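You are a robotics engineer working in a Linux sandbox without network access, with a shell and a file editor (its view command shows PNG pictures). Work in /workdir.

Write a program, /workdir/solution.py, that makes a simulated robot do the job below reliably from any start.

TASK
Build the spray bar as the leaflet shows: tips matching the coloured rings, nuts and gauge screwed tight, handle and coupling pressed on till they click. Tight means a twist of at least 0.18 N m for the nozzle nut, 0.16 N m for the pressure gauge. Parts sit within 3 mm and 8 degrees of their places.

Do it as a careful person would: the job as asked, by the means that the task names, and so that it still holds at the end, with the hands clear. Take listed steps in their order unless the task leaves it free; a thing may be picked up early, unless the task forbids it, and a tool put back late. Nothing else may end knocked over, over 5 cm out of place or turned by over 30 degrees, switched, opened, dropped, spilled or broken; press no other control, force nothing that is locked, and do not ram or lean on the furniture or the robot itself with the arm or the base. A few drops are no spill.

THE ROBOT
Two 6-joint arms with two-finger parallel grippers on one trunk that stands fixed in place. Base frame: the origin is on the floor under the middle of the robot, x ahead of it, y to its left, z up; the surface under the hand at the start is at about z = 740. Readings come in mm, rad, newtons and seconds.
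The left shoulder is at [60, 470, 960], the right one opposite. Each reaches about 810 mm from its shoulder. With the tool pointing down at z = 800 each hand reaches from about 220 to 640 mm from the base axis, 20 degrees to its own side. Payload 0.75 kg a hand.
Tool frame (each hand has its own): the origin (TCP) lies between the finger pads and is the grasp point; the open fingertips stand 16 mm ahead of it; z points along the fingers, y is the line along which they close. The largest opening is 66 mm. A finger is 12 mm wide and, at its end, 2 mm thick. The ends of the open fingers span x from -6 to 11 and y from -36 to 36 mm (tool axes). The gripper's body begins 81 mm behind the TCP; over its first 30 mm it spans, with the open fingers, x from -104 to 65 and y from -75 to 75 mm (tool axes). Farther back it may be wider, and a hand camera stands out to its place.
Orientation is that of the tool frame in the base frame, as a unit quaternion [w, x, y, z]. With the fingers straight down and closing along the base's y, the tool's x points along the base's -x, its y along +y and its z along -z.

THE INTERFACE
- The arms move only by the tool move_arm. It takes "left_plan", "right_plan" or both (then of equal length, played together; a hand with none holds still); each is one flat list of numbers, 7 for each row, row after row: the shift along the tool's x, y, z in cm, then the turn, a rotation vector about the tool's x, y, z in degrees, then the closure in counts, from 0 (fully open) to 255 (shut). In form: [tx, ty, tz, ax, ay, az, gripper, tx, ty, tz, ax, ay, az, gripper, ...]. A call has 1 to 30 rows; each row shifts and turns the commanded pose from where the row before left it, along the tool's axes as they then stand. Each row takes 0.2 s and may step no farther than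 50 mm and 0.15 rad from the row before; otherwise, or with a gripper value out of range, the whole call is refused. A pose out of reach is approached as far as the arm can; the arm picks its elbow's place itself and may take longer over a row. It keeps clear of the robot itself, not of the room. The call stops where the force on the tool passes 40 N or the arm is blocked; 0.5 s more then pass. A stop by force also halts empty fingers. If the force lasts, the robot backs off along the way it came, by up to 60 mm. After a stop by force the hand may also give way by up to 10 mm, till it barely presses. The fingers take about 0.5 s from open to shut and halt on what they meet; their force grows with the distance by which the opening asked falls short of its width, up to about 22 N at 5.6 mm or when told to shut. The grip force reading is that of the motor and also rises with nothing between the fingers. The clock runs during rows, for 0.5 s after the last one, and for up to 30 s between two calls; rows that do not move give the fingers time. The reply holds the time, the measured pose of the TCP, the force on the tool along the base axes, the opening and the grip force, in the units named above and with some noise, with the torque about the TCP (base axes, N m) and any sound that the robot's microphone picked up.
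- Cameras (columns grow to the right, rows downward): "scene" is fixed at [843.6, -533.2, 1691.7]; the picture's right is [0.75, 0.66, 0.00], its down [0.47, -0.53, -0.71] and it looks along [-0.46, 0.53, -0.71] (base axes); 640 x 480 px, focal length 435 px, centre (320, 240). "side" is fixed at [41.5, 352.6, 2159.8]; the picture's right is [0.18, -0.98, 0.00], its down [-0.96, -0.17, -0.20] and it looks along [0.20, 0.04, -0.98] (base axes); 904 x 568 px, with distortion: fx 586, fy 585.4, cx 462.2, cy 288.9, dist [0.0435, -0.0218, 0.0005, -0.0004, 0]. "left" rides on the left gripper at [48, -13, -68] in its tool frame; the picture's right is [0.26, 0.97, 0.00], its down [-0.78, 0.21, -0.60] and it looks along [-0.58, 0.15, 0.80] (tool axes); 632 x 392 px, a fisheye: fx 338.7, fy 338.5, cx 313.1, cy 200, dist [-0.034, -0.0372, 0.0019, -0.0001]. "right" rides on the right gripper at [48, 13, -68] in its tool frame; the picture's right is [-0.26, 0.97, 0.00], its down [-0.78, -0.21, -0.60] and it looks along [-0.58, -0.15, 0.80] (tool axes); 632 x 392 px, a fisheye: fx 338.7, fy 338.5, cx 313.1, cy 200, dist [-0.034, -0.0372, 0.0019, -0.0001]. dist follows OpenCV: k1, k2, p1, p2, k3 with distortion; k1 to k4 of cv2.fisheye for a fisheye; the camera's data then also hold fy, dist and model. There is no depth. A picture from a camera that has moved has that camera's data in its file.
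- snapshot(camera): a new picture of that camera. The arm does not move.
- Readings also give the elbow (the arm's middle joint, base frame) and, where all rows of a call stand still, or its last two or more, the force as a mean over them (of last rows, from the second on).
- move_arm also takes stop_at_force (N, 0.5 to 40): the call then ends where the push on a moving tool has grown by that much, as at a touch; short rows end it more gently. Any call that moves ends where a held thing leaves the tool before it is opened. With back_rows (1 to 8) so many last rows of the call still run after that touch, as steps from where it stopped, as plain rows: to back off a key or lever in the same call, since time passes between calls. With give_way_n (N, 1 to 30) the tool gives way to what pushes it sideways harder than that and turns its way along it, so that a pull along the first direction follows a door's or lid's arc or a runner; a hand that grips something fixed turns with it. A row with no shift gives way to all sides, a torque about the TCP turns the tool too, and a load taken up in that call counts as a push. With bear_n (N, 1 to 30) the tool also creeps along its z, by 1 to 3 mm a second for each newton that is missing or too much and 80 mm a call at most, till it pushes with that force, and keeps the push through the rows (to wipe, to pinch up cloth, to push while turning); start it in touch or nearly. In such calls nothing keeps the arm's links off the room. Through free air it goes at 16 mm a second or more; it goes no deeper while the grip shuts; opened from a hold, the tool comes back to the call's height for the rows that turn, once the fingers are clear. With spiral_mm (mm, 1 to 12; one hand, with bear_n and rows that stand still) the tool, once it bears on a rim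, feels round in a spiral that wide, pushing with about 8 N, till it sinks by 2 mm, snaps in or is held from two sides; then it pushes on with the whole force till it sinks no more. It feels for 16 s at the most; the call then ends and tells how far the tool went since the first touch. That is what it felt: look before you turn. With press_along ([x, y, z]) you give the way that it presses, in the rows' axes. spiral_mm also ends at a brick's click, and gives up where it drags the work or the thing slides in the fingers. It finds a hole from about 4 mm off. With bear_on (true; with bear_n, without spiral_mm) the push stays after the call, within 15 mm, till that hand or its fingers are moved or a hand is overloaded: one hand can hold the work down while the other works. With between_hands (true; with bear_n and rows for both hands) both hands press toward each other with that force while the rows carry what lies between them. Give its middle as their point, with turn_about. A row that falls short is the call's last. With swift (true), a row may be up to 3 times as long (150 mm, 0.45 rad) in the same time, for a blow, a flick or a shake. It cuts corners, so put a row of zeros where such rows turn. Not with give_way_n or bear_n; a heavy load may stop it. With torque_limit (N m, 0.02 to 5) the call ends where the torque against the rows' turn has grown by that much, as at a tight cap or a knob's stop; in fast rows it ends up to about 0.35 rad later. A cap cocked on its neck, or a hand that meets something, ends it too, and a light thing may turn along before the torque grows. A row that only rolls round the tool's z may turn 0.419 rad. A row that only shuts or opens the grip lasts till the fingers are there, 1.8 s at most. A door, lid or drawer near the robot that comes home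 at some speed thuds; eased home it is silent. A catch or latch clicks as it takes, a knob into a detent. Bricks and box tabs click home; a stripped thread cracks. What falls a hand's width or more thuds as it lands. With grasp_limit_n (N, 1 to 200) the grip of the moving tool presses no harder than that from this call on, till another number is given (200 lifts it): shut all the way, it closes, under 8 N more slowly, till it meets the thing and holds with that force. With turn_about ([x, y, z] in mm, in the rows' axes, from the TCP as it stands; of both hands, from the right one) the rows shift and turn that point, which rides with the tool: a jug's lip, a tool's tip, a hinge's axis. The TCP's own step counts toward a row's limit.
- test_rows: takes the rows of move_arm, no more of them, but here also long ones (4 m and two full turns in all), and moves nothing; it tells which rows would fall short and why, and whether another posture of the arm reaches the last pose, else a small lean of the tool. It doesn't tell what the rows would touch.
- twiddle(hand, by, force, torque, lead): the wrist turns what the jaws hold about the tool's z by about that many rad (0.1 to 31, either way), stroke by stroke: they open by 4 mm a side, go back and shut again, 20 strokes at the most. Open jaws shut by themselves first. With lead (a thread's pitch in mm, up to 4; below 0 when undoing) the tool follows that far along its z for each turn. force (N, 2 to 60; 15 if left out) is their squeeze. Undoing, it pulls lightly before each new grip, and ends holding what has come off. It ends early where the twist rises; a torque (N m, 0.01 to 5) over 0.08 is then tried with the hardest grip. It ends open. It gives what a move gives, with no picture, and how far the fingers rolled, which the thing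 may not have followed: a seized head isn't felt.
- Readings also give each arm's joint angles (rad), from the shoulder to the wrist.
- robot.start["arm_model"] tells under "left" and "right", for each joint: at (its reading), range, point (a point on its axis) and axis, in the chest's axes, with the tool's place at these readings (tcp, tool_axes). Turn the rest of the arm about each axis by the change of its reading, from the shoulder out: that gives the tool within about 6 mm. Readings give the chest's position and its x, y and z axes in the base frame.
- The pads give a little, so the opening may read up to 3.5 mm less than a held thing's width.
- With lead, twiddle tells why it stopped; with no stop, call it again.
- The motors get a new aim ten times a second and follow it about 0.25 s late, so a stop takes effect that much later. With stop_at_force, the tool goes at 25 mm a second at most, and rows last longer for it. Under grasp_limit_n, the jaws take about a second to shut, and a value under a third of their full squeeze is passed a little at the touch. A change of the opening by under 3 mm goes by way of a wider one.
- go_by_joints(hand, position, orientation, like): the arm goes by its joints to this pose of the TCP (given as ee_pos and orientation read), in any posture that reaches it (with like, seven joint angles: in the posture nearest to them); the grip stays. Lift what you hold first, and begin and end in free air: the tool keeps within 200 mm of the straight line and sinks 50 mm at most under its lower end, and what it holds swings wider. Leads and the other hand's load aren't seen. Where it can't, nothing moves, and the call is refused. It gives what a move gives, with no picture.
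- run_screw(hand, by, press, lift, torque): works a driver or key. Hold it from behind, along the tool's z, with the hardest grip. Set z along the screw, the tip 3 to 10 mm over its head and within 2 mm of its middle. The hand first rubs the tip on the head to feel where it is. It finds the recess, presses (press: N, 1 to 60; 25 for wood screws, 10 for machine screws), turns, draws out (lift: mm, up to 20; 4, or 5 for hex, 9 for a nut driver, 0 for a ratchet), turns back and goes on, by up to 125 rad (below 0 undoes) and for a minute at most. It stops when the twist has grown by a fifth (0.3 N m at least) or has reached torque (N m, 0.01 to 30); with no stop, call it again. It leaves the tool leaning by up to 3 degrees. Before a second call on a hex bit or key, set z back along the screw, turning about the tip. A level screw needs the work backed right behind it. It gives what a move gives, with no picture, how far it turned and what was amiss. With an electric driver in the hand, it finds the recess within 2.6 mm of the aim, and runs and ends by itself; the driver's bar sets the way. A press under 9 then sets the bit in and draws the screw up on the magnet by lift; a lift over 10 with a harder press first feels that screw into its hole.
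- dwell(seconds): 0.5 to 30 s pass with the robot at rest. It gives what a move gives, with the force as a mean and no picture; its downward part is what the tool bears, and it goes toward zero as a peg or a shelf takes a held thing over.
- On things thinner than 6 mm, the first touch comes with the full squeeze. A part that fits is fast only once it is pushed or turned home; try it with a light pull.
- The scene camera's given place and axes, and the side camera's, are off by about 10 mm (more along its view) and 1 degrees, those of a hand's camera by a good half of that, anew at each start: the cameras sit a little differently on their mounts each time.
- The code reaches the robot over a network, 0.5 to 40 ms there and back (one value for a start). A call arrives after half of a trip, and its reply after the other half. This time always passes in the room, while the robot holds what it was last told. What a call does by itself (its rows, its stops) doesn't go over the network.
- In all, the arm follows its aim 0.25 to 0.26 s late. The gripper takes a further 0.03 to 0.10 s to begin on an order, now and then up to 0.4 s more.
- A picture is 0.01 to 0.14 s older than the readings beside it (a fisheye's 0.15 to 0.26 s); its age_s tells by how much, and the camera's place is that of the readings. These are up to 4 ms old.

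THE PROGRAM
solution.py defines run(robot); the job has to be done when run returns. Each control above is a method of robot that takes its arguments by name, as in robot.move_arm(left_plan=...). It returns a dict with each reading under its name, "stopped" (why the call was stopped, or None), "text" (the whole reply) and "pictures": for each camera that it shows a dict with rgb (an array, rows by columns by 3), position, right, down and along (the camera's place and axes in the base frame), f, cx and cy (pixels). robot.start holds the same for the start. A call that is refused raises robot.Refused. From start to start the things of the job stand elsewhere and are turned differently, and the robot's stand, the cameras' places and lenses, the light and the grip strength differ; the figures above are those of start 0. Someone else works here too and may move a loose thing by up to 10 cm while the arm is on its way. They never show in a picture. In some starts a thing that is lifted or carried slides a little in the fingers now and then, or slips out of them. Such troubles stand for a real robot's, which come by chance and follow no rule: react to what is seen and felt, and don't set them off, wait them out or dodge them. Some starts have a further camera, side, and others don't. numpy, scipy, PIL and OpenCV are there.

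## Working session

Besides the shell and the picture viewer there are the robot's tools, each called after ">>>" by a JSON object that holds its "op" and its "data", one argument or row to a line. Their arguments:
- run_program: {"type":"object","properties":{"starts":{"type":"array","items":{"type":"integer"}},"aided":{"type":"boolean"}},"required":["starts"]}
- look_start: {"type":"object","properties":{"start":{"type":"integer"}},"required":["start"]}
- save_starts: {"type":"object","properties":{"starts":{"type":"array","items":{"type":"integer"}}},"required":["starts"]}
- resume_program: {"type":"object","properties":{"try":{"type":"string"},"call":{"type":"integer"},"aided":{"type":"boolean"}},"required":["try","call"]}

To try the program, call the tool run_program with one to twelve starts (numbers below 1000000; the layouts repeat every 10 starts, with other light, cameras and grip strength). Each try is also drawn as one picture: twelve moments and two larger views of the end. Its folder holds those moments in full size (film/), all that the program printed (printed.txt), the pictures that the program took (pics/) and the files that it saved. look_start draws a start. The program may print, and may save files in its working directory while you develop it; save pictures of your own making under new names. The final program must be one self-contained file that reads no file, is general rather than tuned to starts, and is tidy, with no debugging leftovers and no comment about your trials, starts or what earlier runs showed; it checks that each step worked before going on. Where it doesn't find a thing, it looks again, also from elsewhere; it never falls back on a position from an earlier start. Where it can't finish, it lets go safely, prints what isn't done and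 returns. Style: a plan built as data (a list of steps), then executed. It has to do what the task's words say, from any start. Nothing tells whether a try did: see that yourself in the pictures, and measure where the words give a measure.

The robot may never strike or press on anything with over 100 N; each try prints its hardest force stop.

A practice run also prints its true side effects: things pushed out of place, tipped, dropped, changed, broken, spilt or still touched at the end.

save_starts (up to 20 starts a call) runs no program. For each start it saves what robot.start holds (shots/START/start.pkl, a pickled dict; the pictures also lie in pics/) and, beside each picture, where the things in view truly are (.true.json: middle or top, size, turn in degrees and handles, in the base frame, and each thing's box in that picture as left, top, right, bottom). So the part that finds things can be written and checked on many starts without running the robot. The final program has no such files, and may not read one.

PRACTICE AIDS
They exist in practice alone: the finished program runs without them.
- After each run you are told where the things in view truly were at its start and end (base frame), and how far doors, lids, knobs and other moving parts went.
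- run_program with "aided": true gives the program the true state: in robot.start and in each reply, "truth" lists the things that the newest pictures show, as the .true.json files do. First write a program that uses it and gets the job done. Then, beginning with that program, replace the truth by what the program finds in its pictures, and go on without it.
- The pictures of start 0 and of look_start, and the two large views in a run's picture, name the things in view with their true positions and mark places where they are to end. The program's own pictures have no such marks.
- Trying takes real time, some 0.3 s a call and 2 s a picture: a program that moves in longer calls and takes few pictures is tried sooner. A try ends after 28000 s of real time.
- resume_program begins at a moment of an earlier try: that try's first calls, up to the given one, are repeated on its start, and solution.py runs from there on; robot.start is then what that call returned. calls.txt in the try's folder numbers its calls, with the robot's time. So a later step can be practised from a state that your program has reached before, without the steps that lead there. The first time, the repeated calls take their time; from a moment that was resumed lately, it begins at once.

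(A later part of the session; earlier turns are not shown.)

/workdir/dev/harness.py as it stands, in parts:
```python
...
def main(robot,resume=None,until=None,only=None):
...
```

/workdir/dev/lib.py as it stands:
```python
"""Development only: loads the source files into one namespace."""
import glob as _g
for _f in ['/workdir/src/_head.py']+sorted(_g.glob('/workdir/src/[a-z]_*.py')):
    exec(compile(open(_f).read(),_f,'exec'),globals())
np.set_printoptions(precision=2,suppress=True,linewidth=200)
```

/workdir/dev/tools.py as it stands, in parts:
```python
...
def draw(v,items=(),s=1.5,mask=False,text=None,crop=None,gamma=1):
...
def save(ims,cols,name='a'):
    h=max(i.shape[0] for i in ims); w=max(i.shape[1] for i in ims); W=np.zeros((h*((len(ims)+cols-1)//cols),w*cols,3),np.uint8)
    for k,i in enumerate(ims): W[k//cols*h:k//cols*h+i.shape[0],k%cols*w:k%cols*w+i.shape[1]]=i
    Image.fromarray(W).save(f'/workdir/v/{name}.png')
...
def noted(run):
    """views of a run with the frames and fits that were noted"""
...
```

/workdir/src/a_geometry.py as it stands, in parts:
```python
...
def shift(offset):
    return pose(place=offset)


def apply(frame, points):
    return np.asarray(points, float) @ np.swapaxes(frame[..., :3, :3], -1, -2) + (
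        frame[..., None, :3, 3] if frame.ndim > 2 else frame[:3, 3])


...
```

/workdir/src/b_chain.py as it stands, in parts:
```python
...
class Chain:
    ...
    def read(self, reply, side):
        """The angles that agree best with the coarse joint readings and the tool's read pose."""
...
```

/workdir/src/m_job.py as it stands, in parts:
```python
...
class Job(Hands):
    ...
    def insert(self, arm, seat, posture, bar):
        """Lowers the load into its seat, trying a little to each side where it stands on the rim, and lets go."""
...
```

```bash
cd /workdir; cat src/k_planning.py src/l_hands.py
```

```text
# ---------------------------------------------------------------- choosing grasps, routes and ways

LEANS = np.radians(np.arange(-175, 181, 5))
RELAY = 4.0     # the cost of setting a part down on its way


def opening_for(width):
    return np.minimum(np.round(width) + 14, 66)


@functools.cache
def grasps(kind):
    """The tool's frames in a part's frame, one for each grip and lean, and the widths that they hold."""
    frames = [pose(spin(Z, turn) @ spin(Y, LEANS) @ DOWN, Z * height) @ shift(Z * beyond - PAD)
              for _, turn, height, beyond in kind.grips]
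    return np.concatenate(frames), np.repeat([grip[0] for grip in kind.grips], len(LEANS))


def likenesses(kind, frame, count=24):
    """Frames in which a part looks the same as in the given one."""
    if kind.round:
        axis = frame[:3, 2]
        frame = pose(spin(Z, np.arctan2(axis[1], axis[0])) @ spin(Y, angle_between(axis, Z)), frame[:3, 3])
    return frame @ pose(spin(Z, np.linspace(0, 2 * np.pi, count if kind.round else 2, endpoint=False)))


def hand_costs(arm, room, tools, widths, fuss=1.0):
    """What it costs an arm to come straight down to each of the tool's frames; infinity where it can't."""
    lean, cant = angle_between(tools[..., :3, 2], -Z), np.abs(tools[..., 2, 1])
    costs = np.where((lean < 1.1) & (cant < 0.45), fuss * (lean / 0.6) ** 2 + (cant / 0.2) ** 2, np.inf)
    live = np.isfinite(costs)
    if live.any():
        angles, above = (arm.model.angles(shift(Z * height) @ tools[live]) for height in (0, 50))
        slack = np.minimum(angles - arm.chain.low, arm.chain.high - angles)
        strain = 3 * np.maximum(0.2 - slack, 0).sum(1) + 0.2 * angles[:, 3] ** 2
        costs[live] += np.where(arm.chain.allows(angles) & arm.chain.allows(above), strain, np.inf)
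    for width in np.unique(widths):
        live = np.isfinite(costs) & (widths == width)
        costs[live] += room.price(tools[live], opening_for(width))
    return costs


def cheapest(arm, tools, costs):
    """The index of the best of the tool's frames, counting how far the wrist has to turn for it."""
    live = np.isfinite(costs)
    if not live.any():
        return None
    total = np.full(costs.shape, np.inf)
    total[live] = costs[live] + 0.15 * np.abs(arm.model.angles(tools[live]) - arm.angles)[:, 3:].sum(1)
    return np.unravel_index(total.argmin(), total.shape)


def free_spots(arms, room, shared, count):
    """Places on the mat with room around them; shared ones lie where both arms reach."""
    grid = plane(MAT[::2, 0] + (25, -25), MAT[::2, 1] + (40, -40), 0, 5.0).reshape(-1, 3)
    spans = np.array([flat_distance(grid, arm.model.shoulder) for arm in arms])
    free = room.free(grid)
    merit = np.minimum(free, 50 if shared else 130) - 0.25 * np.abs(spans.max(0) if shared else spans.min(0)).clip(550)
    merit[free < 27] = -np.inf
    spots = []
    while len(spots) < count and np.isfinite(merit.max()):
        spots.append(grid[merit.argmax()])
        merit[flat_distance(grid, spots[-1]) < (40 if shared else 90)] = -np.inf
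    return spots


def pick_costs(arm, bodies, part):
    """The tool's frames in which the part can be taken, by turn and grasp, and their costs."""
    frames, widths = grasps(part.kind)
    tools = likenesses(part.kind, part.frame, 48)[:, None] @ frames
    room = Room(bodies, part.place if part.place[2] > BAR_TOP else None)
    return tools, hand_costs(arm, room, tools, widths)


def trouble_to_pick(arms, bodies, part):
    return min(pick_costs(arm, bodies, part)[1].min() for arm in arms)


@dataclass(eq=False)
class Goal:
    frames: np.ndarray      # the part's frames, any of which will do
    rest: float = 0.0       # the cost of what is left from there
    seat: bool = False


class Route:
    """The cheapest way to bring one of some like parts to a seat: straight, or set down once or twice between.

    With aside, its first leg ends on the mat in any case.
    """

    def __init__(self, arms, bench, parts, seat, aside=False):
        self.arms, self.bench, self.kind, self.seat = arms, bench, parts[0].kind, seat
        self.grasps, self.widths = grasps(self.kind)
        self.goals, self.onward = [], {arm: np.full(len(self.widths), np.inf) for arm in arms}
        self.first_leg = dict(self.onward)
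        room = Room(bench.bodies(), seat[:3, 3])
        picks = {(part, arm): pick_costs(arm, bench.bodies(part.place), part)[1].min(0) + 10 * max(0.4 - part.belief, 0)
                 for part in parts for arm in arms}
        for relays, goals in enumerate(self._stages(room)):
            for goal, arm in itertools.product(goals, arms):
                costs = self._put_costs(arm, room, goal).min(0)
                self.onward[arm] = np.minimum(self.onward[arm], costs)
                if not (aside and goal.seat):
                    self.first_leg[arm] = np.minimum(self.first_leg[arm], costs)
            self.goals += [goal for goal in goals if not (aside and goal.seat)]
            costs = {pair: np.min(cost + self.first_leg[pair[1]]) for pair, cost in picks.items()}
            self.part, self.arm = min(costs, key=costs.get)
            self.cost = costs[self.part, self.arm]
            if self.cost < (relays + 1) * (RELAY + 1) or np.isinf(min(map(np.min, picks.values()))):
                break

    def _stages(self, room):
        """The seat; then spots to stand the part on; then spots to stand it askew or lay it down."""
        kind = self.kind
        yield [Goal(likenesses(kind, self.seat), seat=True)]
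        headings, upright = [0.0] if kind.round else np.arange(4) * np.pi / 4, []
        for shared, count in ((True, 6), (False, 4)):
            spots = free_spots(self.arms, room, shared, count)
            goals = self._relays(room, [kind.resting(0, heading, spot) for spot in spots for heading in headings])
            upright += goals
            yield goals
        askew = [Goal(np.concatenate([goal.frames @ pose(spin(Y, tilt)) for tilt in (-0.175, 0.175)]), goal.rest + 2)
                 for goal in upright]
        side = min(kind.rests, key=lambda tilt: abs(tilt - 90))
        yield askew + self._relays(room, [kind.resting(side, h * np.pi / 4, spot) for spot in spots for h in range(8)])

    def _relays(self, room, frames):
        goals = []
        for frame in frames:
            goal = Goal(likenesses(self.kind, frame))
            goal.rest = RELAY + min(np.min(self._put_costs(arm, room, goal) + self.onward[arm]) for arm in self.arms)
            if np.isfinite(goal.rest):
                goals.append(goal)
        return goals

    def _put_costs(self, arm, room, goal):
        return goal.rest + hand_costs(arm, room, goal.frames[:, None] @ self.grasps, self.widths, 1 + goal.seat)

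    def pick(self, part):
        """How the chosen arm is to take a part: the tool's frame and the load that it then has; or None."""
        tools, costs = pick_costs(self.arm, self.bench.bodies(part.place), part)
        costs += self.first_leg[self.arm]
        best = cheapest(self.arm, tools, np.where(costs < self.cost + RELAY, costs, np.inf))
        return best and (tools[best], Load(self.kind, inv(self.grasps[best[1]]), self.widths[best[1]]))


def best_put(arm, room, goals):
    """The best of the goals for the arm's load as it is held, and the part's frame there; or None."""
    if not goals:
        return None
    back = inv(arm.load.frame)
    owners = [goal for goal in goals for _ in goal.frames]
    frames = np.concatenate([goal.frames for goal in goals])
    costs = np.concatenate([goal.rest + hand_costs(arm, room, goal.frames @ back, arm.load.width, 1 + goal.seat)
                            for goal in goals])
    costs[[not goal.seat for goal in owners] & (room.free(frames[:, :3, 3]) < 25)] = np.inf
    best = cheapest(arm, frames @ back, costs)
    return best and (owners[best[0]], frames[best])


def resting_goals(arms, room, kind):
    """Every way to leave a part on the mat, standing if it can."""
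    spots = free_spots(arms, room, True, 4) + free_spots(arms, room, False, 8)
    headings = np.arange(12) * np.pi / 6
    return [Goal(kind.resting(tilt, headings, spot) @ turn, 3 * bool(tilt)) for spot in spots
            for tilt in (0, *kind.rests) for turn in (np.eye(4), pose(spin(Z, np.pi)))]


def best_stroke(arms, room, kind, seat):
    """The arm that turns a seated part best, the tool's frame where its strokes begin, and their angle."""
    step = np.radians(5)
    frames, widths = (values[np.flatnonzero(np.abs(LEANS) < 0.75)] for values in grasps(kind))
    tools = (seat @ pose(spin(Z, -step * np.arange(72))))[:, None] @ frames
    best = (np.inf, None, None, 0.0)
    for arm in arms:
        costs = hand_costs(arm, room, tools, widths)
        worst = costs
        for count in range(1, 65):
            worst = np.maximum(worst, np.roll(costs, -count, 0))
            start = np.unravel_index(worst.argmin(), worst.shape)
            best = min(best, (worst[start] + 5 / (count * step), arm, tools[start], count * step), key=lambda o: o[0])
    return best[1:]


def way_to(arm, room, goal, cargo):
    """A smooth path of angles to the goal that stays well above things, the cargo's points included."""
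    ends = np.array([arm.tool, goal])
    first, last = arm.angles, arm.model.angles(goal)
    share = np.linspace(0, 1, 61)[:, None]
    blend = np.hstack([math.comb(5, k) * share ** k * (1 - share) ** (5 - k) for k in range(6)])
    points = np.vstack([finger_points(66)[::3], finger_points(0)[::3], cargo])
    best = (np.inf, None)
    for height, back in itertools.product((0, 125, 165, 215, 290), (0, 70, 150)):
        raised = ends.copy()
        raised[:, 2, 3] = np.maximum(raised[:, 2, 3], height)
        drawn = shift(-X * back) @ raised
        knots = arm.model.angles(np.array([raised[0], drawn[0], drawn[1], raised[1]]))
        knots[:, 5] = first[5], first[5], last[5], last[5]
        path = blend @ np.vstack([first, knots.clip(arm.chain.low, arm.chain.high), last])
        tools = arm.model.tool(path)
        steps = gap(tools[1:], tools[:-1])
        lower = shift(-Z * 8) @ tools[1:]
        kept = np.minimum(room.kept(lower, points, 50), room.kept(lower, Room.BODY[::2], 50))
        across = norm(steps[:, :2], axis=1) + 60 * norm(steps[:, 3:], axis=1)
        cost = norm(steps[:, :3], axis=1).sum() + np.array([200, 40, 20, 10, 4, 0])[kept] @ across
        best = min(best, (cost, path), key=lambda option: option[0])
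    return best[1]


def best_viewpoint(arms, bench, dice):
    """The arm and the tool's frame from which most of what is still unseen would show."""
    bodies = bench.bodies()
    room, best = Room(bodies), (-np.inf, None, None)
    for arm in arms:
        count = 900
        turns = spin(Z, dice.uniform(-2.6, 2.6, count)) @ spin(Y, dice.uniform(-0.35, 0.25, count)) @ DOWN
        tools = pose(turns, dice.uniform((-290, -520, 130), (110, 560, 270), (count, 3)))
        angles = arm.model.angles(tools)
        fit = arm.chain.allows(angles) & (room.kept(shift(-Z * 20) @ tools, Room.BODY, 0) == len(Room.MARGINS))
        fit &= room.kept(shift(-Z * 20) @ tools, finger_points(66), 0) == len(Room.MARGINS)
        tools, angles = tools[fit], angles[fit]
        cameras = arm.model.camera(angles)
        pixels = arm.last_view.pixels(apply(inv(cameras), bench.CELLS), np.eye(4))
        gains = (sample(arm.last_view.free, pixels, cv2.INTER_NEAREST) * bench.unseen
                 * nearness(cameras[:, None, :3, 3], bench.CELLS))
        effort = 8 + np.abs(angles - arm.angles) @ (3, 2, 1, 0.5, 0.5, 1) + 3 * arm.parked
        for index in np.argsort(-gains.sum(1) / effort)[:25]:
            hidden = np.any([shape.covers(apply(inv(frame), cameras[index, :3, 3]), apply(inv(frame), bench.CELLS))
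                             for shape, frame in bodies[3:5]], 0)
            best = max(best, (gains[index] @ ~hidden / effort[index], arm, tools[index]), key=lambda option: option[0])
    return best[1:]
# ---------------------------------------------------------------- what the hands can do

class Trouble(Exception):
    """Something did not go as it should."""


def upright(place, yaw=0.0, lean=0.0):
    """A tool that points down, turned and leaning by so many degrees."""
    return pose(spin(Z, np.radians(yaw)) @ spin(Y, -np.radians(lean)) @ DOWN, place)


def raised(frame, height):
    return shift(Z * height) @ frame


class Hands:
    """Looking, going places, taking parts and leaving them."""

    # x, y to the arm's own side, z, yaw to its own side, lean, opening: all well above the bench
    LOOKOUTS = [(240, 155, 1000, 0, -8, 52), (410, 185, 930, -90, 0, 36), (475, 175, 1010, -10, 12, 66),
                (300, 260, 940, 0, 0, 46), (400, 330, 960, -60, 0, 60), (330, 170, 930, -40, 0, 40)]

    def __init__(self, robot):
        self.arms = [Arm(robot, "right"), Arm(robot, "left")]
        self.bench = Bench()
        self.dice = np.random.default_rng(0)

    @staticmethod
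    def _side(arm):
        return np.sign(arm.chain.shoulder[1])

    def _home(self, arm):
        return upright((330, 430 * self._side(arm), 990))

    def calibrate(self, arm):
        """Learns how the camera sits and where the arm stands. Returns the views that show the board."""
        side, views = self._side(arm), []
        for x, y, z, yaw, lean, opening in self.LOOKOUTS:
            arm.open_to(opening)
            self.check(arm, arm.swing_to(upright((x, side * y - 45, z), side * yaw, lean)))
            views.append(arm.look())
            if len(views) >= 3:
                mount, score = find_mount(views, arm.given_mount())
                arm.model = Calibration(arm.chain, mount)
                for view in views:
                    view.mask_fingers(mount)
                placed = [view for view in views if arm.model.place(view, BOARD + BAR)]
                if score > 0.4 and len(placed) >= 3:
                    return placed
        raise Trouble(f"the {arm.side} camera does not make out the mat")

    def get_bearings(self):
        views = []
        for arm in self.arms:
            views += self.calibrate(arm)
            if arm is not self.arms[-1]:
                self.check(arm, arm.swing_to(self._home(arm)))
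                arm.parked = True
        self.bench.easel = find_easel(views).frame
        for view in views:
            self.bench.follow_bar(view, [])
            self.bench.take_stock(view, [])
            self.bench.read_rings(view, [])

    def look(self, arm, stock=True):
        """Takes a picture and learns from it. Returns the view and the bar's frame as it shows there."""
        bench, view = self.bench, arm.look()
        view.mask_fingers(arm.model.mount)
        arm.model.place(view, BOARD, bench.bodies()[1:] + arm.cargo)
        if arm.load:
            self._study_load(arm, view)
        bar = bench.follow_bar(view, arm.cargo)
        if stock:
            bench.take_stock(view, arm.cargo)
        return view, bar

    @staticmethod
    def _study_load(arm, view):
        """Finds how the part sits in the fingers, where it may have slid or tipped."""
        (shape, frame), axes = arm.cargo[0], arm.tool[:3, :3]
        fit = fit_edges([(view, shape)], frame, trust((1.2, 0.3, 0.7), (0.7, 2, 1.5), axes), (8, 6, 4, 3, 2, 1.5))
        slid = locate(view, shape, frame, trust((3, 0.3, 4), (1.5, 12, 3), axes), count=1500, enough=1)
        fit = slid if slid.score > fit.score + 0.08 else fit
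        if fit.score > 0.3:
            arm.load.frame = inv(arm.tool) @ fit.frame

    def search(self, found, views):
        """Looks from one new place after another till the test is met, so many times at most."""
        for _ in range(views):
            if found():
                break
            arm, tool = best_viewpoint(self.arms, self.bench, self.dice)
            self.travel(arm, tool, 66)
            self.bench.read_rings(self.look(arm)[0], [])
        return found()

    def check(self, arm, stopped):
        """Makes sure that a move went through and that what was held is still held."""
        if arm.load and arm.opening < 0.5 * arm.load.width:
            name, arm.load = arm.load.kind.name, None
            self.bench.suspect(arm.tool[:3, 3], 90)
            raise Trouble(f"the {name} slipped out of the fingers")
        if stopped:
            raise Trouble(f"the {arm.side} arm was stopped: {stopped}")

    def glide(self, arm, goal, **options):
        self.check(arm, arm.glide(goal, **options))

    def travel(self, arm, goal, opening=None, rest=1):
        for other in self.arms:
            if other is not arm:
                self.park(other)
        arm.parked = False
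        self._go(arm, goal, opening, rest)

    def park(self, arm):
        if not arm.parked:
            self._go(arm, arm.model.tool(arm.chain.inverse(self._home(arm))), None, 0)
            arm.parked = True

    def _go(self, arm, goal, opening, rest):
        if opening:
            arm.open_to(opening)
        cargo = apply(arm.load.frame, arm.load.kind.shape.points[::5]) if arm.load else np.zeros((0, 3))
        self.check(arm, arm.follow(way_to(arm, Room(self.bench.bodies()), goal, cargo), 1.5, rest, swift=True))

    def rise(self, arm, height, rest=0):
        self.glide(arm, raised(arm.tool, height), pace=0.4, rest=rest)

    def come_down(self, arm, goal, tolerance, point=PAD):
        """Lowers the hand to the goal; backs off and comes again while it lands too far to one side."""
        aim = goal
        for attempt in range(3):
            if attempt:
                self.glide(arm, raised(aim, 9), pace=0.3)
            self.glide(arm, aim, pace=0.15)
            miss = arm.miss(goal, point) * (1, 1, 0)
            if norm(miss) < tolerance:
                break
            aim = shift(-0.5 * miss) @ aim

    def fetch(self, route):
        """Goes to the route's part, looks at it closely, and takes it."""
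        arm, part, bench = route.arm, route.part, self.bench
        tool, load = route.pick(part)
        for _ in range(3):
            hover = raised(tool, 55 + max(30 - part.place[2], 0))
            self.travel(arm, hover, opening_for(load.width))
            self.look(arm)
            choice = part in bench.parts(belief=0.25) and part.fresh and route.pick(part)
            if not choice:
                bench.suspect(part.place, 80)
                raise Trouble(f"the {part.kind.name} is not as it was seen before")
            tool, load = choice
            change = gap(tool, hover)
            if norm(change[:2]) < 20 and norm(change[3:]) < 0.45:
                break
        arm.open_to(opening_for(load.width))
        self.glide(arm, raised(tool, 50), pace=0.7) if norm(change[3:]) > 0.1 else None
        self.glide(arm, raised(tool, 12), pace=0.6)
        self.come_down(arm, tool, 1.8)
        off = tool[:3, :3].T @ arm.miss(tool) * (1, 0, 1)
        self.check(arm, arm.close())
        if not -4.5 < arm.opening - load.width < 1.5:
            arm.release(opening_for(max(arm.opening, load.width)))
            part.belief *= 0.6
            raise Trouble(f"the fingers did not close on the {part.kind.name} as they should")
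        bench.loose.remove(part)
        arm.load = Load(load.kind, shift(-off) @ load.frame, load.width)
        self.rise(arm, 40)

    def hover_with_load(self, arm, goals, seat_place, height):
        """Carries the load over the best of the goals and looks. Returns the goal, the part's frame, and the bar's."""
        for attempt in range(4):
            choice = best_put(arm, Room(self.bench.bodies(), seat_place), goals)
            if not choice:
                break
            goal, frame = choice
            hover = raised(frame, height if goal.seat else 45) @ inv(arm.load.frame)
            change = gap(hover, arm.tool)
            if attempt and norm(change[:2]) < 15 and norm(change[3:]) < 0.3:
                return goal, frame, bar
            self.travel(arm, hover, rest=2)
            bar = self.look(arm, stock=not goal.seat)[1]
        raise Trouble(f"there is no way to put the {arm.load.kind.name} down as it is held")

    def set_down(self, arm, frame):
        """Lowers the load till it touches the mat, and lets go."""
        load = arm.load
        frame = raised(frame, -apply(frame, load.kind.shape.edges[:, :3])[:, 2].min())
        tool = frame @ inv(load.frame)
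        self.glide(arm, raised(tool, 9), pace=0.5)
        self.glide(arm, raised(tool, -1), pace=0.12, gain=0)
        frame = arm.tool @ load.frame
        if frame[2, 2] > 0.9:
            frame = load.kind.resting(0, np.arctan2(frame[1, 0], frame[0, 0]), frame[:3, 3] * (1, 1, 0))
        self.bench.loose.append(Part(load.kind, frame, 0.7))
        self.check(arm, arm.release(opening_for(load.width)))
        self.rise(arm, 40)

    def free_hands(self):
        """Draws back from whatever was going on, and leaves a part that is still held on the mat."""
        for arm in self.arms:
            if arm.model and not arm.parked and arm.tool[2, 3] < 140:
                if not arm.load and arm.closure > 250 and arm.opening > 5:
                    arm.release(opening_for(arm.opening))
                self.rise(arm, 45)
            if arm.load:
                goals = resting_goals(self.arms, Room(self.bench.bodies()), arm.load.kind)
                self.set_down(arm, self.hover_with_load(arm, goals, None, 0)[1])
```

```bash
cd /workdir; cat src/m_job.py; cat dev/tools.py dev/rec.py
```

```text
# ---------------------------------------------------------------- the job

@dataclass(eq=False)
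class Seat:
    """A part's place on the bar, with the heights that its foot passes on the way in."""

    kind: Kind
    y: float
    clear: float            # above this it touches nothing
    mouth: float            # here the fit gets close
    rest: float             # here it stays when let go
    play: float             # how far off the axis it still goes in
    clicks: bool = False

    def frame(self, bar, height=None):
        return bar @ shift((0, self.y, self.kind.foot + (self.rest if height is None else height)))


@dataclass
class Thread:
    sink: float             # how far the part goes down till it is tight
    free: float             # the angle that it turns before it can be tight
    torque: float           # what the wrist must read: the torque asked for, and the wrist's own friction
    squeeze: float          # the grip at which the fingers slip before the thread can strip


@dataclass
class Step:
    words: str
    action: Callable
    arguments: tuple


class Job(Hands):
    PECKS = np.array([(0, 0, 0), (0, 0, 0), (1, 0, 0), (-1, 0, 0), (0, 1, 0), (0, -1, 0)])

    def __init__(self, robot):
        super().__init__(robot)
        self.empty_seats = []
        self.mounted = {}       # seat: the part's frame on the bar

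    def survey(self):
        """Finds the bar, reads its rings, and looks for all the parts. Returns the tips that the rings ask for."""
        self.get_bearings()
        if not self.search(lambda: all(self.bench.ring_tips()), 8):
            raise Trouble("the colours of the rings can't be made out")
        return self.bench.ring_tips()

    def at_hand(self, kinds, belief):
        """Whether there is a part of these kinds for each seat that is still empty."""
        return all(len(self.bench.parts(kind, belief)) >= sum(seat.kind is kind for seat in self.empty_seats)
                   for kind in kinds)

    def _mount(self, seat, frame):
        self.mounted[seat] = frame
        self.bench.built = sum([seat.kind.shape.turned(frame) for seat, frame in self.mounted.items()], BAR)
        self.empty_seats = [other for other in self.empty_seats if other is not seat]
        self.bench.wanted = [kind for kind in KINDS if any(other.kind is kind for other in self.empty_seats)]
        self.bench.loose = [part for part in self.bench.loose if part.kind in self.bench.wanted]

    # ------------------------------------------------------------ making room

    def lay_out(self, seats):
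        """Finds the parts, and brings those forward that the growing spray bar would get in the way of."""
        bench = self.bench
        self.empty_seats = list(seats)
        self.search(lambda: self.at_hand(KINDS, 0.33), 12)
        for part in bench.parts(belief=0.25):
            last = max((i for i, seat in enumerate(seats) if seat.kind is part.kind), default=0)
            later = [(seat.kind.shape, seat.frame(bench.bar)) for seat in seats[:last]]
            if part in bench.loose and trouble_to_pick(self.arms, bench.bodies(part.place) + later, part) > 5:
                now = trouble_to_pick(self.arms, bench.bodies(part.place), part)
                if now > 4:
                    self.make_room(part)
                if trouble_to_pick(self.arms, bench.bodies(part.place) + later, part) > max(5, now + 1):
                    self.set_aside(part)

    def set_aside(self, part):
        seat = next(seat for seat in self.empty_seats if seat.kind is part.kind)
        route = Route(self.arms, self.bench, [part], seat.frame(self.bench.bar), aside=True)
        if np.isfinite(route.cost):
            self.fetch(route)
            self.set_down(route.arm, self.hover_with_load(route.arm, route.goals, None, 0)[1])

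    def make_room(self, part):
        """Moves what keeps the hand from a part: a neighbour, or an end of the bar. Tells whether it moved anything."""
        bench, bodies = self.bench, self.bench.bodies(part.place)
        options = [(trouble_to_pick(self.arms, bodies, part) - 1, None, ())]
        for other in bench.parts():
            if 14 < flat_distance(other.place, part.place) < 170:
                rest = [body for body in bodies if body[1] is not other.frame]
                cost = trouble_to_pick(self.arms, rest, part) + trouble_to_pick(self.arms, bench.bodies(other.place), other) / 4
                options.append((cost, self.set_aside, (other,)))
        for y, pivot in (FEET, FEET[::-1]):
            motion = bench.bar @ turned_about(Y * pivot, spin(Z, 45 / (y - pivot))) @ inv(bench.bar)
            bar = motion @ bench.bar
            rest = [(shape, bar if shape is bench.built else frame) for shape, frame in bodies]
            others = Room([other.body for other in bench.parts()] + [(BOARD, np.eye(4))])
            if norm(apply(bar, Y * 30)[:2] - (0, 30)) < 35 and others.kept(bar[None], BAR.points, -9)[0] > 1:
                options.append((trouble_to_pick(self.arms, rest, part) + 1, self.slide_bar, (y, motion)))
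        _, action, arguments = min(options, key=lambda option: option[0])
        if action:
            action(*arguments)
        return bool(action)

    def slide_bar(self, y, motion):
        """Takes the bar by its sides over one of its feet and slides it about the other one."""
        bench, width = self.bench, 39
        frames = bench.bar @ upright((0, y, 32), 90) @ pose(spin(Z, np.array([0, np.pi])))[:, None] \
            @ pose(spin(Y, LEANS[np.abs(LEANS) < 0.4])) @ shift(-PAD)
        room = Room([body for body in bench.bodies() if body[0] is not bench.built])
        arm = min(self.arms, key=lambda arm: flat_distance(arm.model.shoulder, frames[0, 0, :3, 3]))
        best = cheapest(arm, frames, hand_costs(arm, room, frames, width) + hand_costs(arm, room, motion @ frames, width))
        if not best:
            raise Trouble("the bar is out of reach")
        tool = frames[best]
        self.travel(arm, raised(tool, 90), opening_for(width))
        self.glide(arm, raised(tool, 12), pace=0.5)
        self.come_down(arm, tool, 2.0)
        self.check(arm, arm.close())
        self.glide(arm, motion @ tool, pace=0.12, gain=0)
        self.check(arm, arm.release(opening_for(width)))
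        bench.bar = levelled(arm.tool @ inv(tool) @ bench.bar)
        self.rise(arm, 90, rest=2)
        self.look(arm)

    # ------------------------------------------------------------ putting parts in

    def put_in(self, seat):
        """Brings a part to the seat, by way of the mat if it must change hands or be stood up, and puts it in."""
        bench, kind = self.bench, seat.kind
        self.search(lambda: self.at_hand([kind], 0.25), 3)
        for _ in range(5):
            if not self.search(lambda: bench.parts(kind), 14):
                raise Trouble(f"no {kind.name} is to be seen")
            bar = bench.bar
            route = Route(self.arms, bench, bench.parts(kind), seat.frame(bar))
            if route.cost > 3 * RELAY and self.make_room(route.part):
                continue
            if np.isinf(route.cost):
                route.part.belief *= 0.6
                bench.suspect(route.part.place, 60)
                raise Trouble(f"the {kind.name} is out of reach")
            self.fetch(route)
            arm = route.arm
            goal, frame, seen = self.hover_with_load(arm, route.goals, route.seat[:3, 3], seat.clear - seat.rest + 18)
            if goal.seat:
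                self.insert(arm, seat, inv(bar) @ frame, seen)
                return self.inspect(arm, seat)
            self.set_down(arm, frame)
        raise Trouble(f"the {kind.name} does not get to its place")

    def insert(self, arm, seat, posture, bar):
        """Lowers the load into its seat, trying a little to each side where it stands on the rim, and lets go."""
        load = arm.load
        below = [frame for other, frame in self.mounted.items() if other.y == seat.y]
        centre = (below[-1][:3, 3] - Y * seat.y) * (1, 1, 0) if seat.kind in TIPS else 0
        arm.heard = ""
        for attempt, peck in enumerate(self.PECKS):
            if attempt:
                self.glide(arm, at(seat.clear + 18), pace=0.4, rest=2)
                bar = self.look(arm, stock=False)[1]
            place = apply(bar, posture[:3, 3] + centre + peck * seat.play)
            tool = pose(levelled(bar)[:3, :3] @ posture[:3, :3], place) @ inv(load.frame)
            foot = apply(load.frame, -Z * seat.kind.foot)

            def at(height):
                return raised(tool, height - seat.rest)

            if seat.clear > seat.mouth:
                self.come_down(arm, at(seat.clear + 3), 2.0, foot)
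            self.come_down(arm, at(seat.mouth + 3), 0.6 * seat.play, foot)
            self.glide(arm, at(seat.mouth - 5.5), pace=0.1, gain=0)
            if arm.miss(at(seat.mouth), foot)[2] < -2.5:
                break
        else:
            raise Trouble(f"the {seat.kind.name} does not find its way in")
        if seat.clicks:
            for depth in (3, 9, 14, 19, 24):
                if "snap" not in arm.heard:
                    self.glide(arm, at(seat.rest - depth), pace=0.15, gain=0)
            if "snap" not in arm.heard:
                raise Trouble(f"the {seat.kind.name} does not click")
        elif seat.mouth - seat.rest > 7:
            self.glide(arm, at(seat.rest + 2.5), pace=0.15, gain=0)
            if arm.miss(at(seat.rest), foot)[2] > 6:
                raise Trouble(f"the {seat.kind.name} jams on its way in")
        self.check(arm, arm.release(opening_for(load.width)))

    def inspect(self, arm, seat):
        """Looks whether the part sits in its seat."""
        bench, kind = self.bench, seat.kind
        self.rise(arm, 45, rest=2)
        view, bar = self.look(arm, stock=False)
        frame, others = seat.frame(bar), bench.fixtures()
        fit = locate(view, kind.shape, frame, trust((0.8, 0.8, 2), (3, 3, 3)), others)
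        off = gap(fit.frame, frame)
        if fit.score < 0.35 or abs(off[2]) > 3 or norm(off[3:5]) > 0.2:
            fit = locate(view, kind.shape, raised(frame, 8), trust((4, 4, 10), (15, 15, 10)), others, 3000, 1)
            if fit.score > 0.45:
                bench.loose.append(Part(kind, fit.frame, 0.7))
            bench.suspect(frame[:3, 3], 70)
            raise Trouble(f"the {kind.name} does not sit in its place")
        self._mount(seat, seat.frame(np.eye(4)) @ shift(bar[:3, :3].T @ off[:3] * (0.7, 0.7, 0)))

    # ------------------------------------------------------------ screwing

    def tighten(self, seat, thread):
        """Turns a part stroke by stroke, pushing it onto its thread, till the wrist feels that it is tight."""
        bench, kind, width = self.bench, seat.kind, seat.kind.grips[0][0]
        frame = seat.frame(bench.bar)
        arm, start, sweep = best_stroke(self.arms, Room(bench.bodies(), frame[:3, 3]), kind, frame)
        if not arm:
            raise Trouble(f"no hand can turn the {kind.name}")
        self.travel(arm, raised(start, 45), opening_for(width))
        axis = seat.frame(self.look(arm, stock=False)[1])[:3, 3]
        start = shift(axis - frame[:3, 3]) @ start
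        plumb = start[2, 2] < -0.995

        def arc(first, last, push=0.0, lead=0.0):
            angles = np.linspace(first, last, 3 + int(abs(last - first) / 0.05))[1:]
            return arm.model.angles(np.array([raised(turned_about(axis, spin(Z, -angle)) @ start, -push - lead * angle)
                                              for angle in angles]))

        self.glide(arm, raised(start, 10), pace=0.5)
        self.come_down(arm, start, 1.5)
        turned, tight = 0.0, False
        while not tight:
            if turned > 2 * thread.free + 6:
                raise Trouble(f"the {kind.name} does not get tight")
            if turned:
                self.check(arm, arm.follow(arc(angle, 0), 2.8 if plumb else 1.2, swift=True))
            self.check(arm, arm.close(thread.squeeze))
            if not -4.5 < arm.opening - width < 1.5:
                raise Trouble(f"the fingers did not close on the {kind.name} as they should")
            angle, push = 0.0, 3 - arm.miss(start)[2]
            while not tight and angle < sweep - 0.05:
                step = min(sweep - angle, max(thread.free - turned, 0.2))
                self.check(arm, arm.follow(arc(angle, angle + step, push, 0.25), 1.6 if plumb else 1.0, gain=0,
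                                           way=Arm.PUSHING if plumb else None, swift=True))
                angle, turned = angle + step, turned + step
                tight = arm.twist > thread.torque
            self.check(arm, arm.release(opening_for(width)))
        self.rise(arm, 45)
        self._mount(seat, seat.frame(np.eye(4), seat.rest - thread.sink))


def make_plan(job, tips):
    """The leaflet's steps, in its order."""
    nozzles = list(enumerate(NOZZLES, 1))
    strainers = [Seat(STRAINER, y, 78, 78, 54, 1.3) for y in NOZZLES]
    sprays = [Seat(tip, y, 86.7, 86.7, 80.7, 1.9) for tip, y in zip(tips, NOZZLES)]
    nuts = [Seat(NUT, y, 103.1, 80, 73, 1.5) for y in NOZZLES]
    gauge = Seat(GAUGE, PORT, 66, 66, 57, 1.9)
    coupling = Seat(COUPLING, INLET, 81, 81, 58, 1.7, clicks=True)
    handle = Seat(HANDLE, VALVE, 74, 74, 64.8, 1.3, clicks=True)
    plan = [Step("lay out the parts", job.lay_out, (strainers + sprays + nuts + [gauge, coupling, handle],))]
    for seats in (strainers, sprays):
        plan += [Step(f"put a {seat.kind.name} in nozzle {n}", job.put_in, (seat,)) for n, seat in enumerate(seats, 1)]
    for n, seat in enumerate(nuts, 1):
        plan += [Step(f"put a nut on nozzle {n}", job.put_in, (seat,)),
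                 Step(f"tighten the nut on nozzle {n}", job.tighten, (seat, Thread(4, 11.2, 0.27, 200)))]
    return plan + [Step("put the gauge in its port", job.put_in, (gauge,)),
                   Step("tighten the gauge", job.tighten, (gauge, Thread(3, 12.8, 0.26, 17))),
                   Step("press the coupling on", job.put_in, (coupling,)),
                   Step("press the handle on", job.put_in, (handle,))]


def carry_out(job, step, attempts=6):
    """Does a step, freeing the hands and beginning again after any trouble. Tells whether it is done."""
    for attempt in range(attempts):
        try:
            if attempt:
                job.free_hands()
            step.action(*step.arguments)
            return True
        except Trouble as trouble:
            print(f"{step.words}: {trouble}")
    return False


def run(robot):
    job = Job(robot)
    plan = make_plan(job, job.survey())
    while plan and carry_out(job, plan[0]):
        plan.pop(0)
    job.free_hands()
    for arm in job.arms:
        job.park(arm)
    print("not done: " + "; ".join(step.words for step in plan) if plan else "the spray bar is built")
from lib import *
from rec import load
from PIL import Image, ImageDraw
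import pickle,time,sys
def nominal_mount(st,h):
    ch=Chain(st,h); p=st['pictures'][h]
    return inv(ch.forward(ch.read(st,h)))@pose(nearest_rotation(np.transpose([p['right'],p['down'],p['along']])),p['position'])
def logviews(run):
    L=load('/workdir/runs/'+run); st=L[0][3]; out=[]; ch={h:Chain(st,h) for h in('left','right')}; last=st
    for n,name,kw,r in L:
        if isinstance(r,dict) and 'left_ee_pos' in r: last=r
        if name=='snapshot' and kw['camera'] in ch:
            h=kw['camera']; v=View(r['pictures'][h],ch[h].read(last,h),last[h+'_width']); v.h=h; v.n=n
            v.frame=ch[h].forward(v.angles)@nominal_mount(st,h); out.append(v)
    return out,st
def draw(v,items=(),s=1.5,mask=False,text=None,crop=None,gamma=1):
    im=v.rgb.copy() if gamma==1 else np.uint8(255*(v.rgb/255.)**gamma)
    im=cv2.resize(im,None,fx=s,fy=s,interpolation=cv2.INTER_CUBIC)
    if mask:
        cs,_=cv2.findContours(cv2.resize(v.free,None,fx=s,fy=s,interpolation=cv2.INTER_NEAREST),cv2.RETR_LIST,cv2.CHAIN_APPROX_NONE); cv2.drawContours(im,cs,-1,(0,255,255),1)
    for shape,T in items:
        eye=apply(inv(T),v.eye); e=shape.outline(eye); P=apply(T,e[:,:3])
        if v.free is not None: P=P[v.shows(P)]
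        for u,w in (v.pixels(P)+.5)*s-.5: cv2.circle(im,(int(round(u)),int(round(w))),1,(255,0,255),-1)
    if crop is not None:
        P,r=crop; u,w=(v.pixels(np.array(P,float))+.5)*s; im=np.array(Image.fromarray(im).crop((int(u-r*s),int(w-r*s),int(u-r*s)+int(2*r*s),int(w-r*s)+int(2*r*s))))
    if text: cv2.putText(im,text,(4,14),0,0.45,(0,255,255),1,cv2.LINE_AA)
    return im
def save(ims,cols,name='a'):
    h=max(i.shape[0] for i in ims); w=max(i.shape[1] for i in ims); W=np.zeros((h*((len(ims)+cols-1)//cols),w*cols,3),np.uint8)
    for k,i in enumerate(ims): W[k//cols*h:k//cols*h+i.shape[0],k%cols*w:k%cols*w+i.shape[1]]=i
    Image.fromarray(W).save(f'/workdir/v/{name}.png')
def calibrate(runs,verbose=False):
    V=[]
    for run in runs:
        v,st=logviews(run); V+=v
    cal={}
    for h in('left','right'):
        vs=[v for v in V if v.h==h]; pick={round(v.opening):v for v in vs if v.opening>30}
        M,sc=find_mount(list(pick.values()),nominal_mount(st,h)); c=cal[h]=Calibration(Chain(st,h),M)
        for v in vs:
            v.mask_fingers(M); t=time.time(); c.tweak=np.eye(4); pred=c.tool(v.angles); v.ok=c.place(v,BOARD+BAR)
            g=gap(c.tool(v.angles),pred)
            if verbose: print(h,v.n,v.ok,'%.2f %4d'%(v.board.score,v.board.count),g[:3],np.degrees(g[3:]),'%.2f'%(time.time()-t))
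        if verbose: print(c.errors[:3],np.degrees(c.errors[3:12]),c.errors[12:15],np.degrees(c.errors[15:]),inv(c._parts(c.errors)[0])[:3,3])
        for v in vs:
            c.tweak=np.eye(4); v.frame=c.camera(v.angles); n=len(c.sightings)
            if v.ok: c.place(v,BOARD+BAR); del c.sightings[n:]
    return V,cal
def cached(name='t5.pkl'):
    V,cal=pickle.load(open('/workdir/dev/'+name,'rb'))
    for v in V: thaw(v)
    return V,cal
def best_views(V,P,n=8):
    P=np.array(P,float); c=[v for v in V if v.ok and v.shows(P+np.array([[0,0,0],[12,0,0],[-12,0,0],[0,12,0],[0,-12,0.]])).all() and not BOARD.covers(v.eye,P[None])[0]]
    return sorted(c,key=lambda v:norm(v.eye-P))[:n]
def ortho_view(v,P,r=40,res=0.25,gamma=.7):
    """picture resampled on the vertical plane through P that faces the camera"""
    P=np.array(P,float); side=unit(np.cross(Z,v.eye-P)); s=np.arange(-r,r,res)
    G=P+s[None,:,None]*side-s[:,None,None]*Z
    im=np.uint8(255*(sample(v.image,v.pixels(G),cv2.INTER_CUBIC).clip(0,255)/255)**gamma).copy()
    for k in range(-r,r,10): i=int((k+r)/res); cv2.line(im,(i,0),(i,6),(0,255,255)); cv2.line(im,(0,i),(6,i),(0,255,255))
    cv2.putText(im,'%d el%.0f d%.0f'%(v.n,np.degrees(np.arcsin(unit(v.eye-P)[2])),norm(v.eye-P)),(10,20),0,.45,(0,255,255))
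    return im
from scipy.optimize import least_squares
from scipy.spatial import cKDTree
def fit_dims(vs,build,p,fixed=(),reaches=(6,5,4,3,2,2,1.5),others=()):
    p=dict(p); keys=[k for k in p if k not in fixed]
    def proj(v,shape,T,vis=False):
        eye=apply(inv(T),v.eye); e=shape.outline(eye)
        if vis:
            e=e[~shape.covers(eye,e[:,:3])]; e=e[v.shows(apply(T,e[:,:3]))]
            for o in others: e=e[~o.covers(v.eye,apply(T,e[:,:3]),0.)]
        P=apply(T,e[:,:3]); uv=v.pixels(P); return P,uv,unit(v.pixels(P+.05*e[:,3:]@T[:3,:3].T)-uv)@[[0,1],[-1,0]]
    for R in reaches:
        sh,T=build(p); ms=[]
        for v in vs:
            P,uv,n=proj(v,sh,T,True); o,w=v.find_edges(uv,n,R); ms.append((P,uv+n*o[:,None],w))
        def res(x):
            sh,T=build({**p,**{k:p[k]+d for k,d in zip(keys,x)}}); r=[]
            for v,(P,m,w) in zip(vs,ms):
                Q,uv,n=proj(v,sh,T); i=cKDTree(Q).query(P)[1]; r.append(((uv[i]-m)*n[i]).sum(1)*np.sqrt(w))
            return np.r_[np.concatenate(r),x*.5]
        x=np.zeros(len(keys))
        for _ in range(2):
            r,J=slope(res,x,1e-3); J[np.abs(J).max(1)>30]=0; W=1/(1+(r/(.3*R))**2); x=x-np.linalg.solve(J.T*W@J,J.T*W@r)
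        for k,d in zip(keys,x): p[k]+=d
    print({k:round(float(v),2) for k,v in p.items()},'med %.2f'%np.median(np.abs(r)))
    return p,build(p)
def closeups(vs,shape,T,P,r,n=5,px=280):
    out=[]
    for v in vs[:n]:
        rp=r/norm(v.eye-P)*338; out.append(draw(v,[(shape,T)],s=px/2/rp,crop=(P,rp),gamma=.7)[:px,:px])
    return out+[np.zeros((9,9,3),np.uint8)]*(n-len(out))
def noted(run):
    """views of a run with the frames and fits that were noted"""
    L=load('/workdir/runs/'+run); out=[]; last=None
    for n,name,kw,r in L:
        if isinstance(r,dict) and 'left_ee_pos' in r: last=r
        if name=='snapshot' and kw['camera'] in('left','right'):
            h=kw['camera']; v=View(r['pictures'][h],None,last[h+'_width']); v.h=h; v.n=n; v.items=[]; v.note=None; out.append(v)
        if name=='note' and kw['name']=='view': out[-1].frame,out[-1].note=r
        if name=='note' and kw['name']=='fit': out[-1].items.append(r[1:])
    return out
def surveys(name='s1.pkl'):
    D=pickle.load(open('/workdir/dev/'+name,'rb'))
    for V,cal in D.values():
        for v in V: thaw(v)
    return D
def thaw(v):
    v.image=cv2.GaussianBlur(v.rgb.astype(np.float32),(0,0),0.5); v.soft=np.sqrt(cv2.GaussianBlur(v.image,(0,0),1.8)+20)
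"""Development only: records every call and reply."""
import pickle, time, numpy as np
class Rec:
    def __init__(s, robot):
        s.r=robot; s.start=robot.start; s.Refused=robot.Refused; s.n=0
        s.f=open('log.pkl','wb'); s.dump('start',{},robot.start)
    def dump(s,name,kw,r):
        pickle.dump((s.n,name,kw,r),s.f); s.f.flush()
    def note(s,name,data):
        s.dump('note',{'name':name},data)
    def __getattr__(s,name):
        def call(**kw):
            r=getattr(s.r,name)(**kw); s.n+=1; s.dump(name,kw,r); return r
        return call
def load(run):
    import glob
    if isinstance(run,int): run=glob.glob(f'/workdir/runs/{run:03d}_*')[0]
    out=[]
    with open(run+'/log.pkl','rb') as f:
        while True:
            try: out.append(pickle.load(f))
            except (EOFError,pickle.UnpicklingError): break
    return out
```

```bash
cd /workdir; ls runs/019_start31 runs/019_start31/film | head -40; cd dev; cat > u1.py <<'E'
from tools import *
V=noted('019_start31')
vs=[v for v in V if v.n in(106,108,125,70)]
ims=[]
for v in vs:
    bar=v.items[0][1]; y=-140 if v.n==70 else -70
    P=apply(bar,(0,y,80))
    ims.append(draw(v,[(STRAINER.shape,bar@shift((0,y,82.4)))],s=3,crop=(P,55)))
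save(ims,4,'a')
E
python u1.py
```

```text
runs/019_start31:
calls.txt
ck125.pkl
ck15.pkl
ck50.pkl
ck70.pkl
film
film.png
log.pkl
pics
printed.txt
solution.py
trace.txt

runs/019_start31/film:
00_0s.png
01_13s.png
02_44s.png
03_60s.png
04_76s.png
05_100s.png
06_119s.png
07_141s.png
08_158s.png
09_178s.png
10_210s.png
11_227s.png
```

View /workdir/v/a.png

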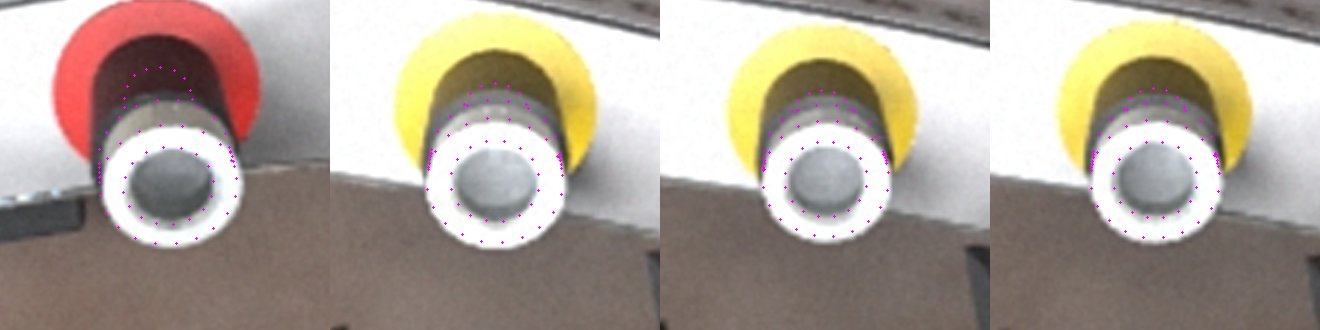

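```bash
cd /workdir; python - <<'E'
import re
p='src/m_job.py'; s=open(p).read()
s=s.replace("abs(off[2]) > 3 or","abs(off[2]) > 5.5 or")
open(p,'w').write(s)
E
cat > solution.py <<'E'
import sys; sys.path.insert(0,'/workdir/dev')
import harness
def run(robot): harness.main(robot, resume='/workdir/runs/019_start30/ck78.pkl', only=['nozzle 1','gauge','press'])
E
ls runs/019_start30/*.pkl
```

```text
runs/019_start30/ck13.pkl
runs/019_start30/ck39.pkl
runs/019_start30/ck59.pkl
runs/019_start30/ck78.pkl
runs/019_start30/log.pkl
```

>>> {"op": "resume_program", "data": {
  "try": "019_start30",
  "call": 78
}}

```text
start 30: the program ran to its end; ended at 510 s after 223 calls; force stops 0; side effects: none; picture: runs/020_start30/film.png
truly, at the start (base frame, mm): nozzle strainer middle [283.0, -54.0, 764.0], turned 147.0 degrees; red spray tip middle [304.0, -131.0, 759.0], turned 51.0 degrees; nozzle strainer middle [382.0, 194.0, 764.0], turned -36.0 degrees; yellow spray tip middle [574.0, -7.0, 759.0], turned 126.0 degrees; nozzle strainer middle [304.0, 0.0, 764.0], turned -163.0 degrees; blue spray tip middle [574.0, -271.0, 759.0], turned 57.0 degrees; nozzle strainer middle [542.0, 161.0, 764.0], turned -89.0 degrees; yellow spray tip middle [562.0, -218.0, 759.0], turned 41.0 degrees; nozzle strainer middle [292.0, 83.0, 764.0], turned -167.0 degrees; red spray tip middle [387.0, -360.0, 759.0], turned 129.0 degrees; nozzle nut middle [358.0, 342.0, 760.0], turned -151.0 degrees; nozzle nut middle [517.0, 264.0, 760.0], turned 13.0 degrees; nozzle nut middle [648.0, 257.0, 752.0], turned -41.0 degrees; nozzle nut middle [274.0, 265.0, 760.0], turned -24.0 degrees; nozzle nut middle [638.0, 165.0, 752.0], turned 27.0 degrees; pressure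 gauge middle [317.0, -405.0, 771.0], turned 141.0 degrees
truly, at the end (base frame, mm): nozzle strainer middle [283.0, -54.0, 764.0], turned 147.0 degrees; red spray tip middle [304.0, -131.0, 759.0], turned 51.0 degrees; nozzle strainer middle [382.0, 194.0, 764.0], turned -36.0 degrees; yellow spray tip middle [574.0, -7.0, 759.0], turned 126.0 degrees; nozzle strainer middle [469.0, -226.0, 818.0], turned 159.0 degrees; blue spray tip middle [574.0, -271.0, 759.0], turned 57.0 degrees; nozzle strainer middle [542.0, 161.0, 764.0], turned -89.0 degrees; yellow spray tip middle [562.0, -218.0, 759.0], turned 41.0 degrees; nozzle strainer middle [469.0, -155.0, 818.0], turned 170.0 degrees; red spray tip middle [469.0, -225.0, 840.0], turned 136.0 degrees; nozzle nut middle [470.0, -225.0, 829.0], turned 95.0 degrees; nozzle nut middle [517.0, 264.0, 760.0], turned 13.0 degrees; nozzle nut middle [648.0, 257.0, 752.0], turned -41.0 degrees; nozzle nut middle [274.0, 265.0, 760.0], turned -24.0 degrees; nozzle nut middle [638.0, 165.0, 752.0], turned 27.0 degrees; pressure gauge middle [470.0, -300.0, 825.0], turned 153.0 degrees
left: 0 real 545 s
```

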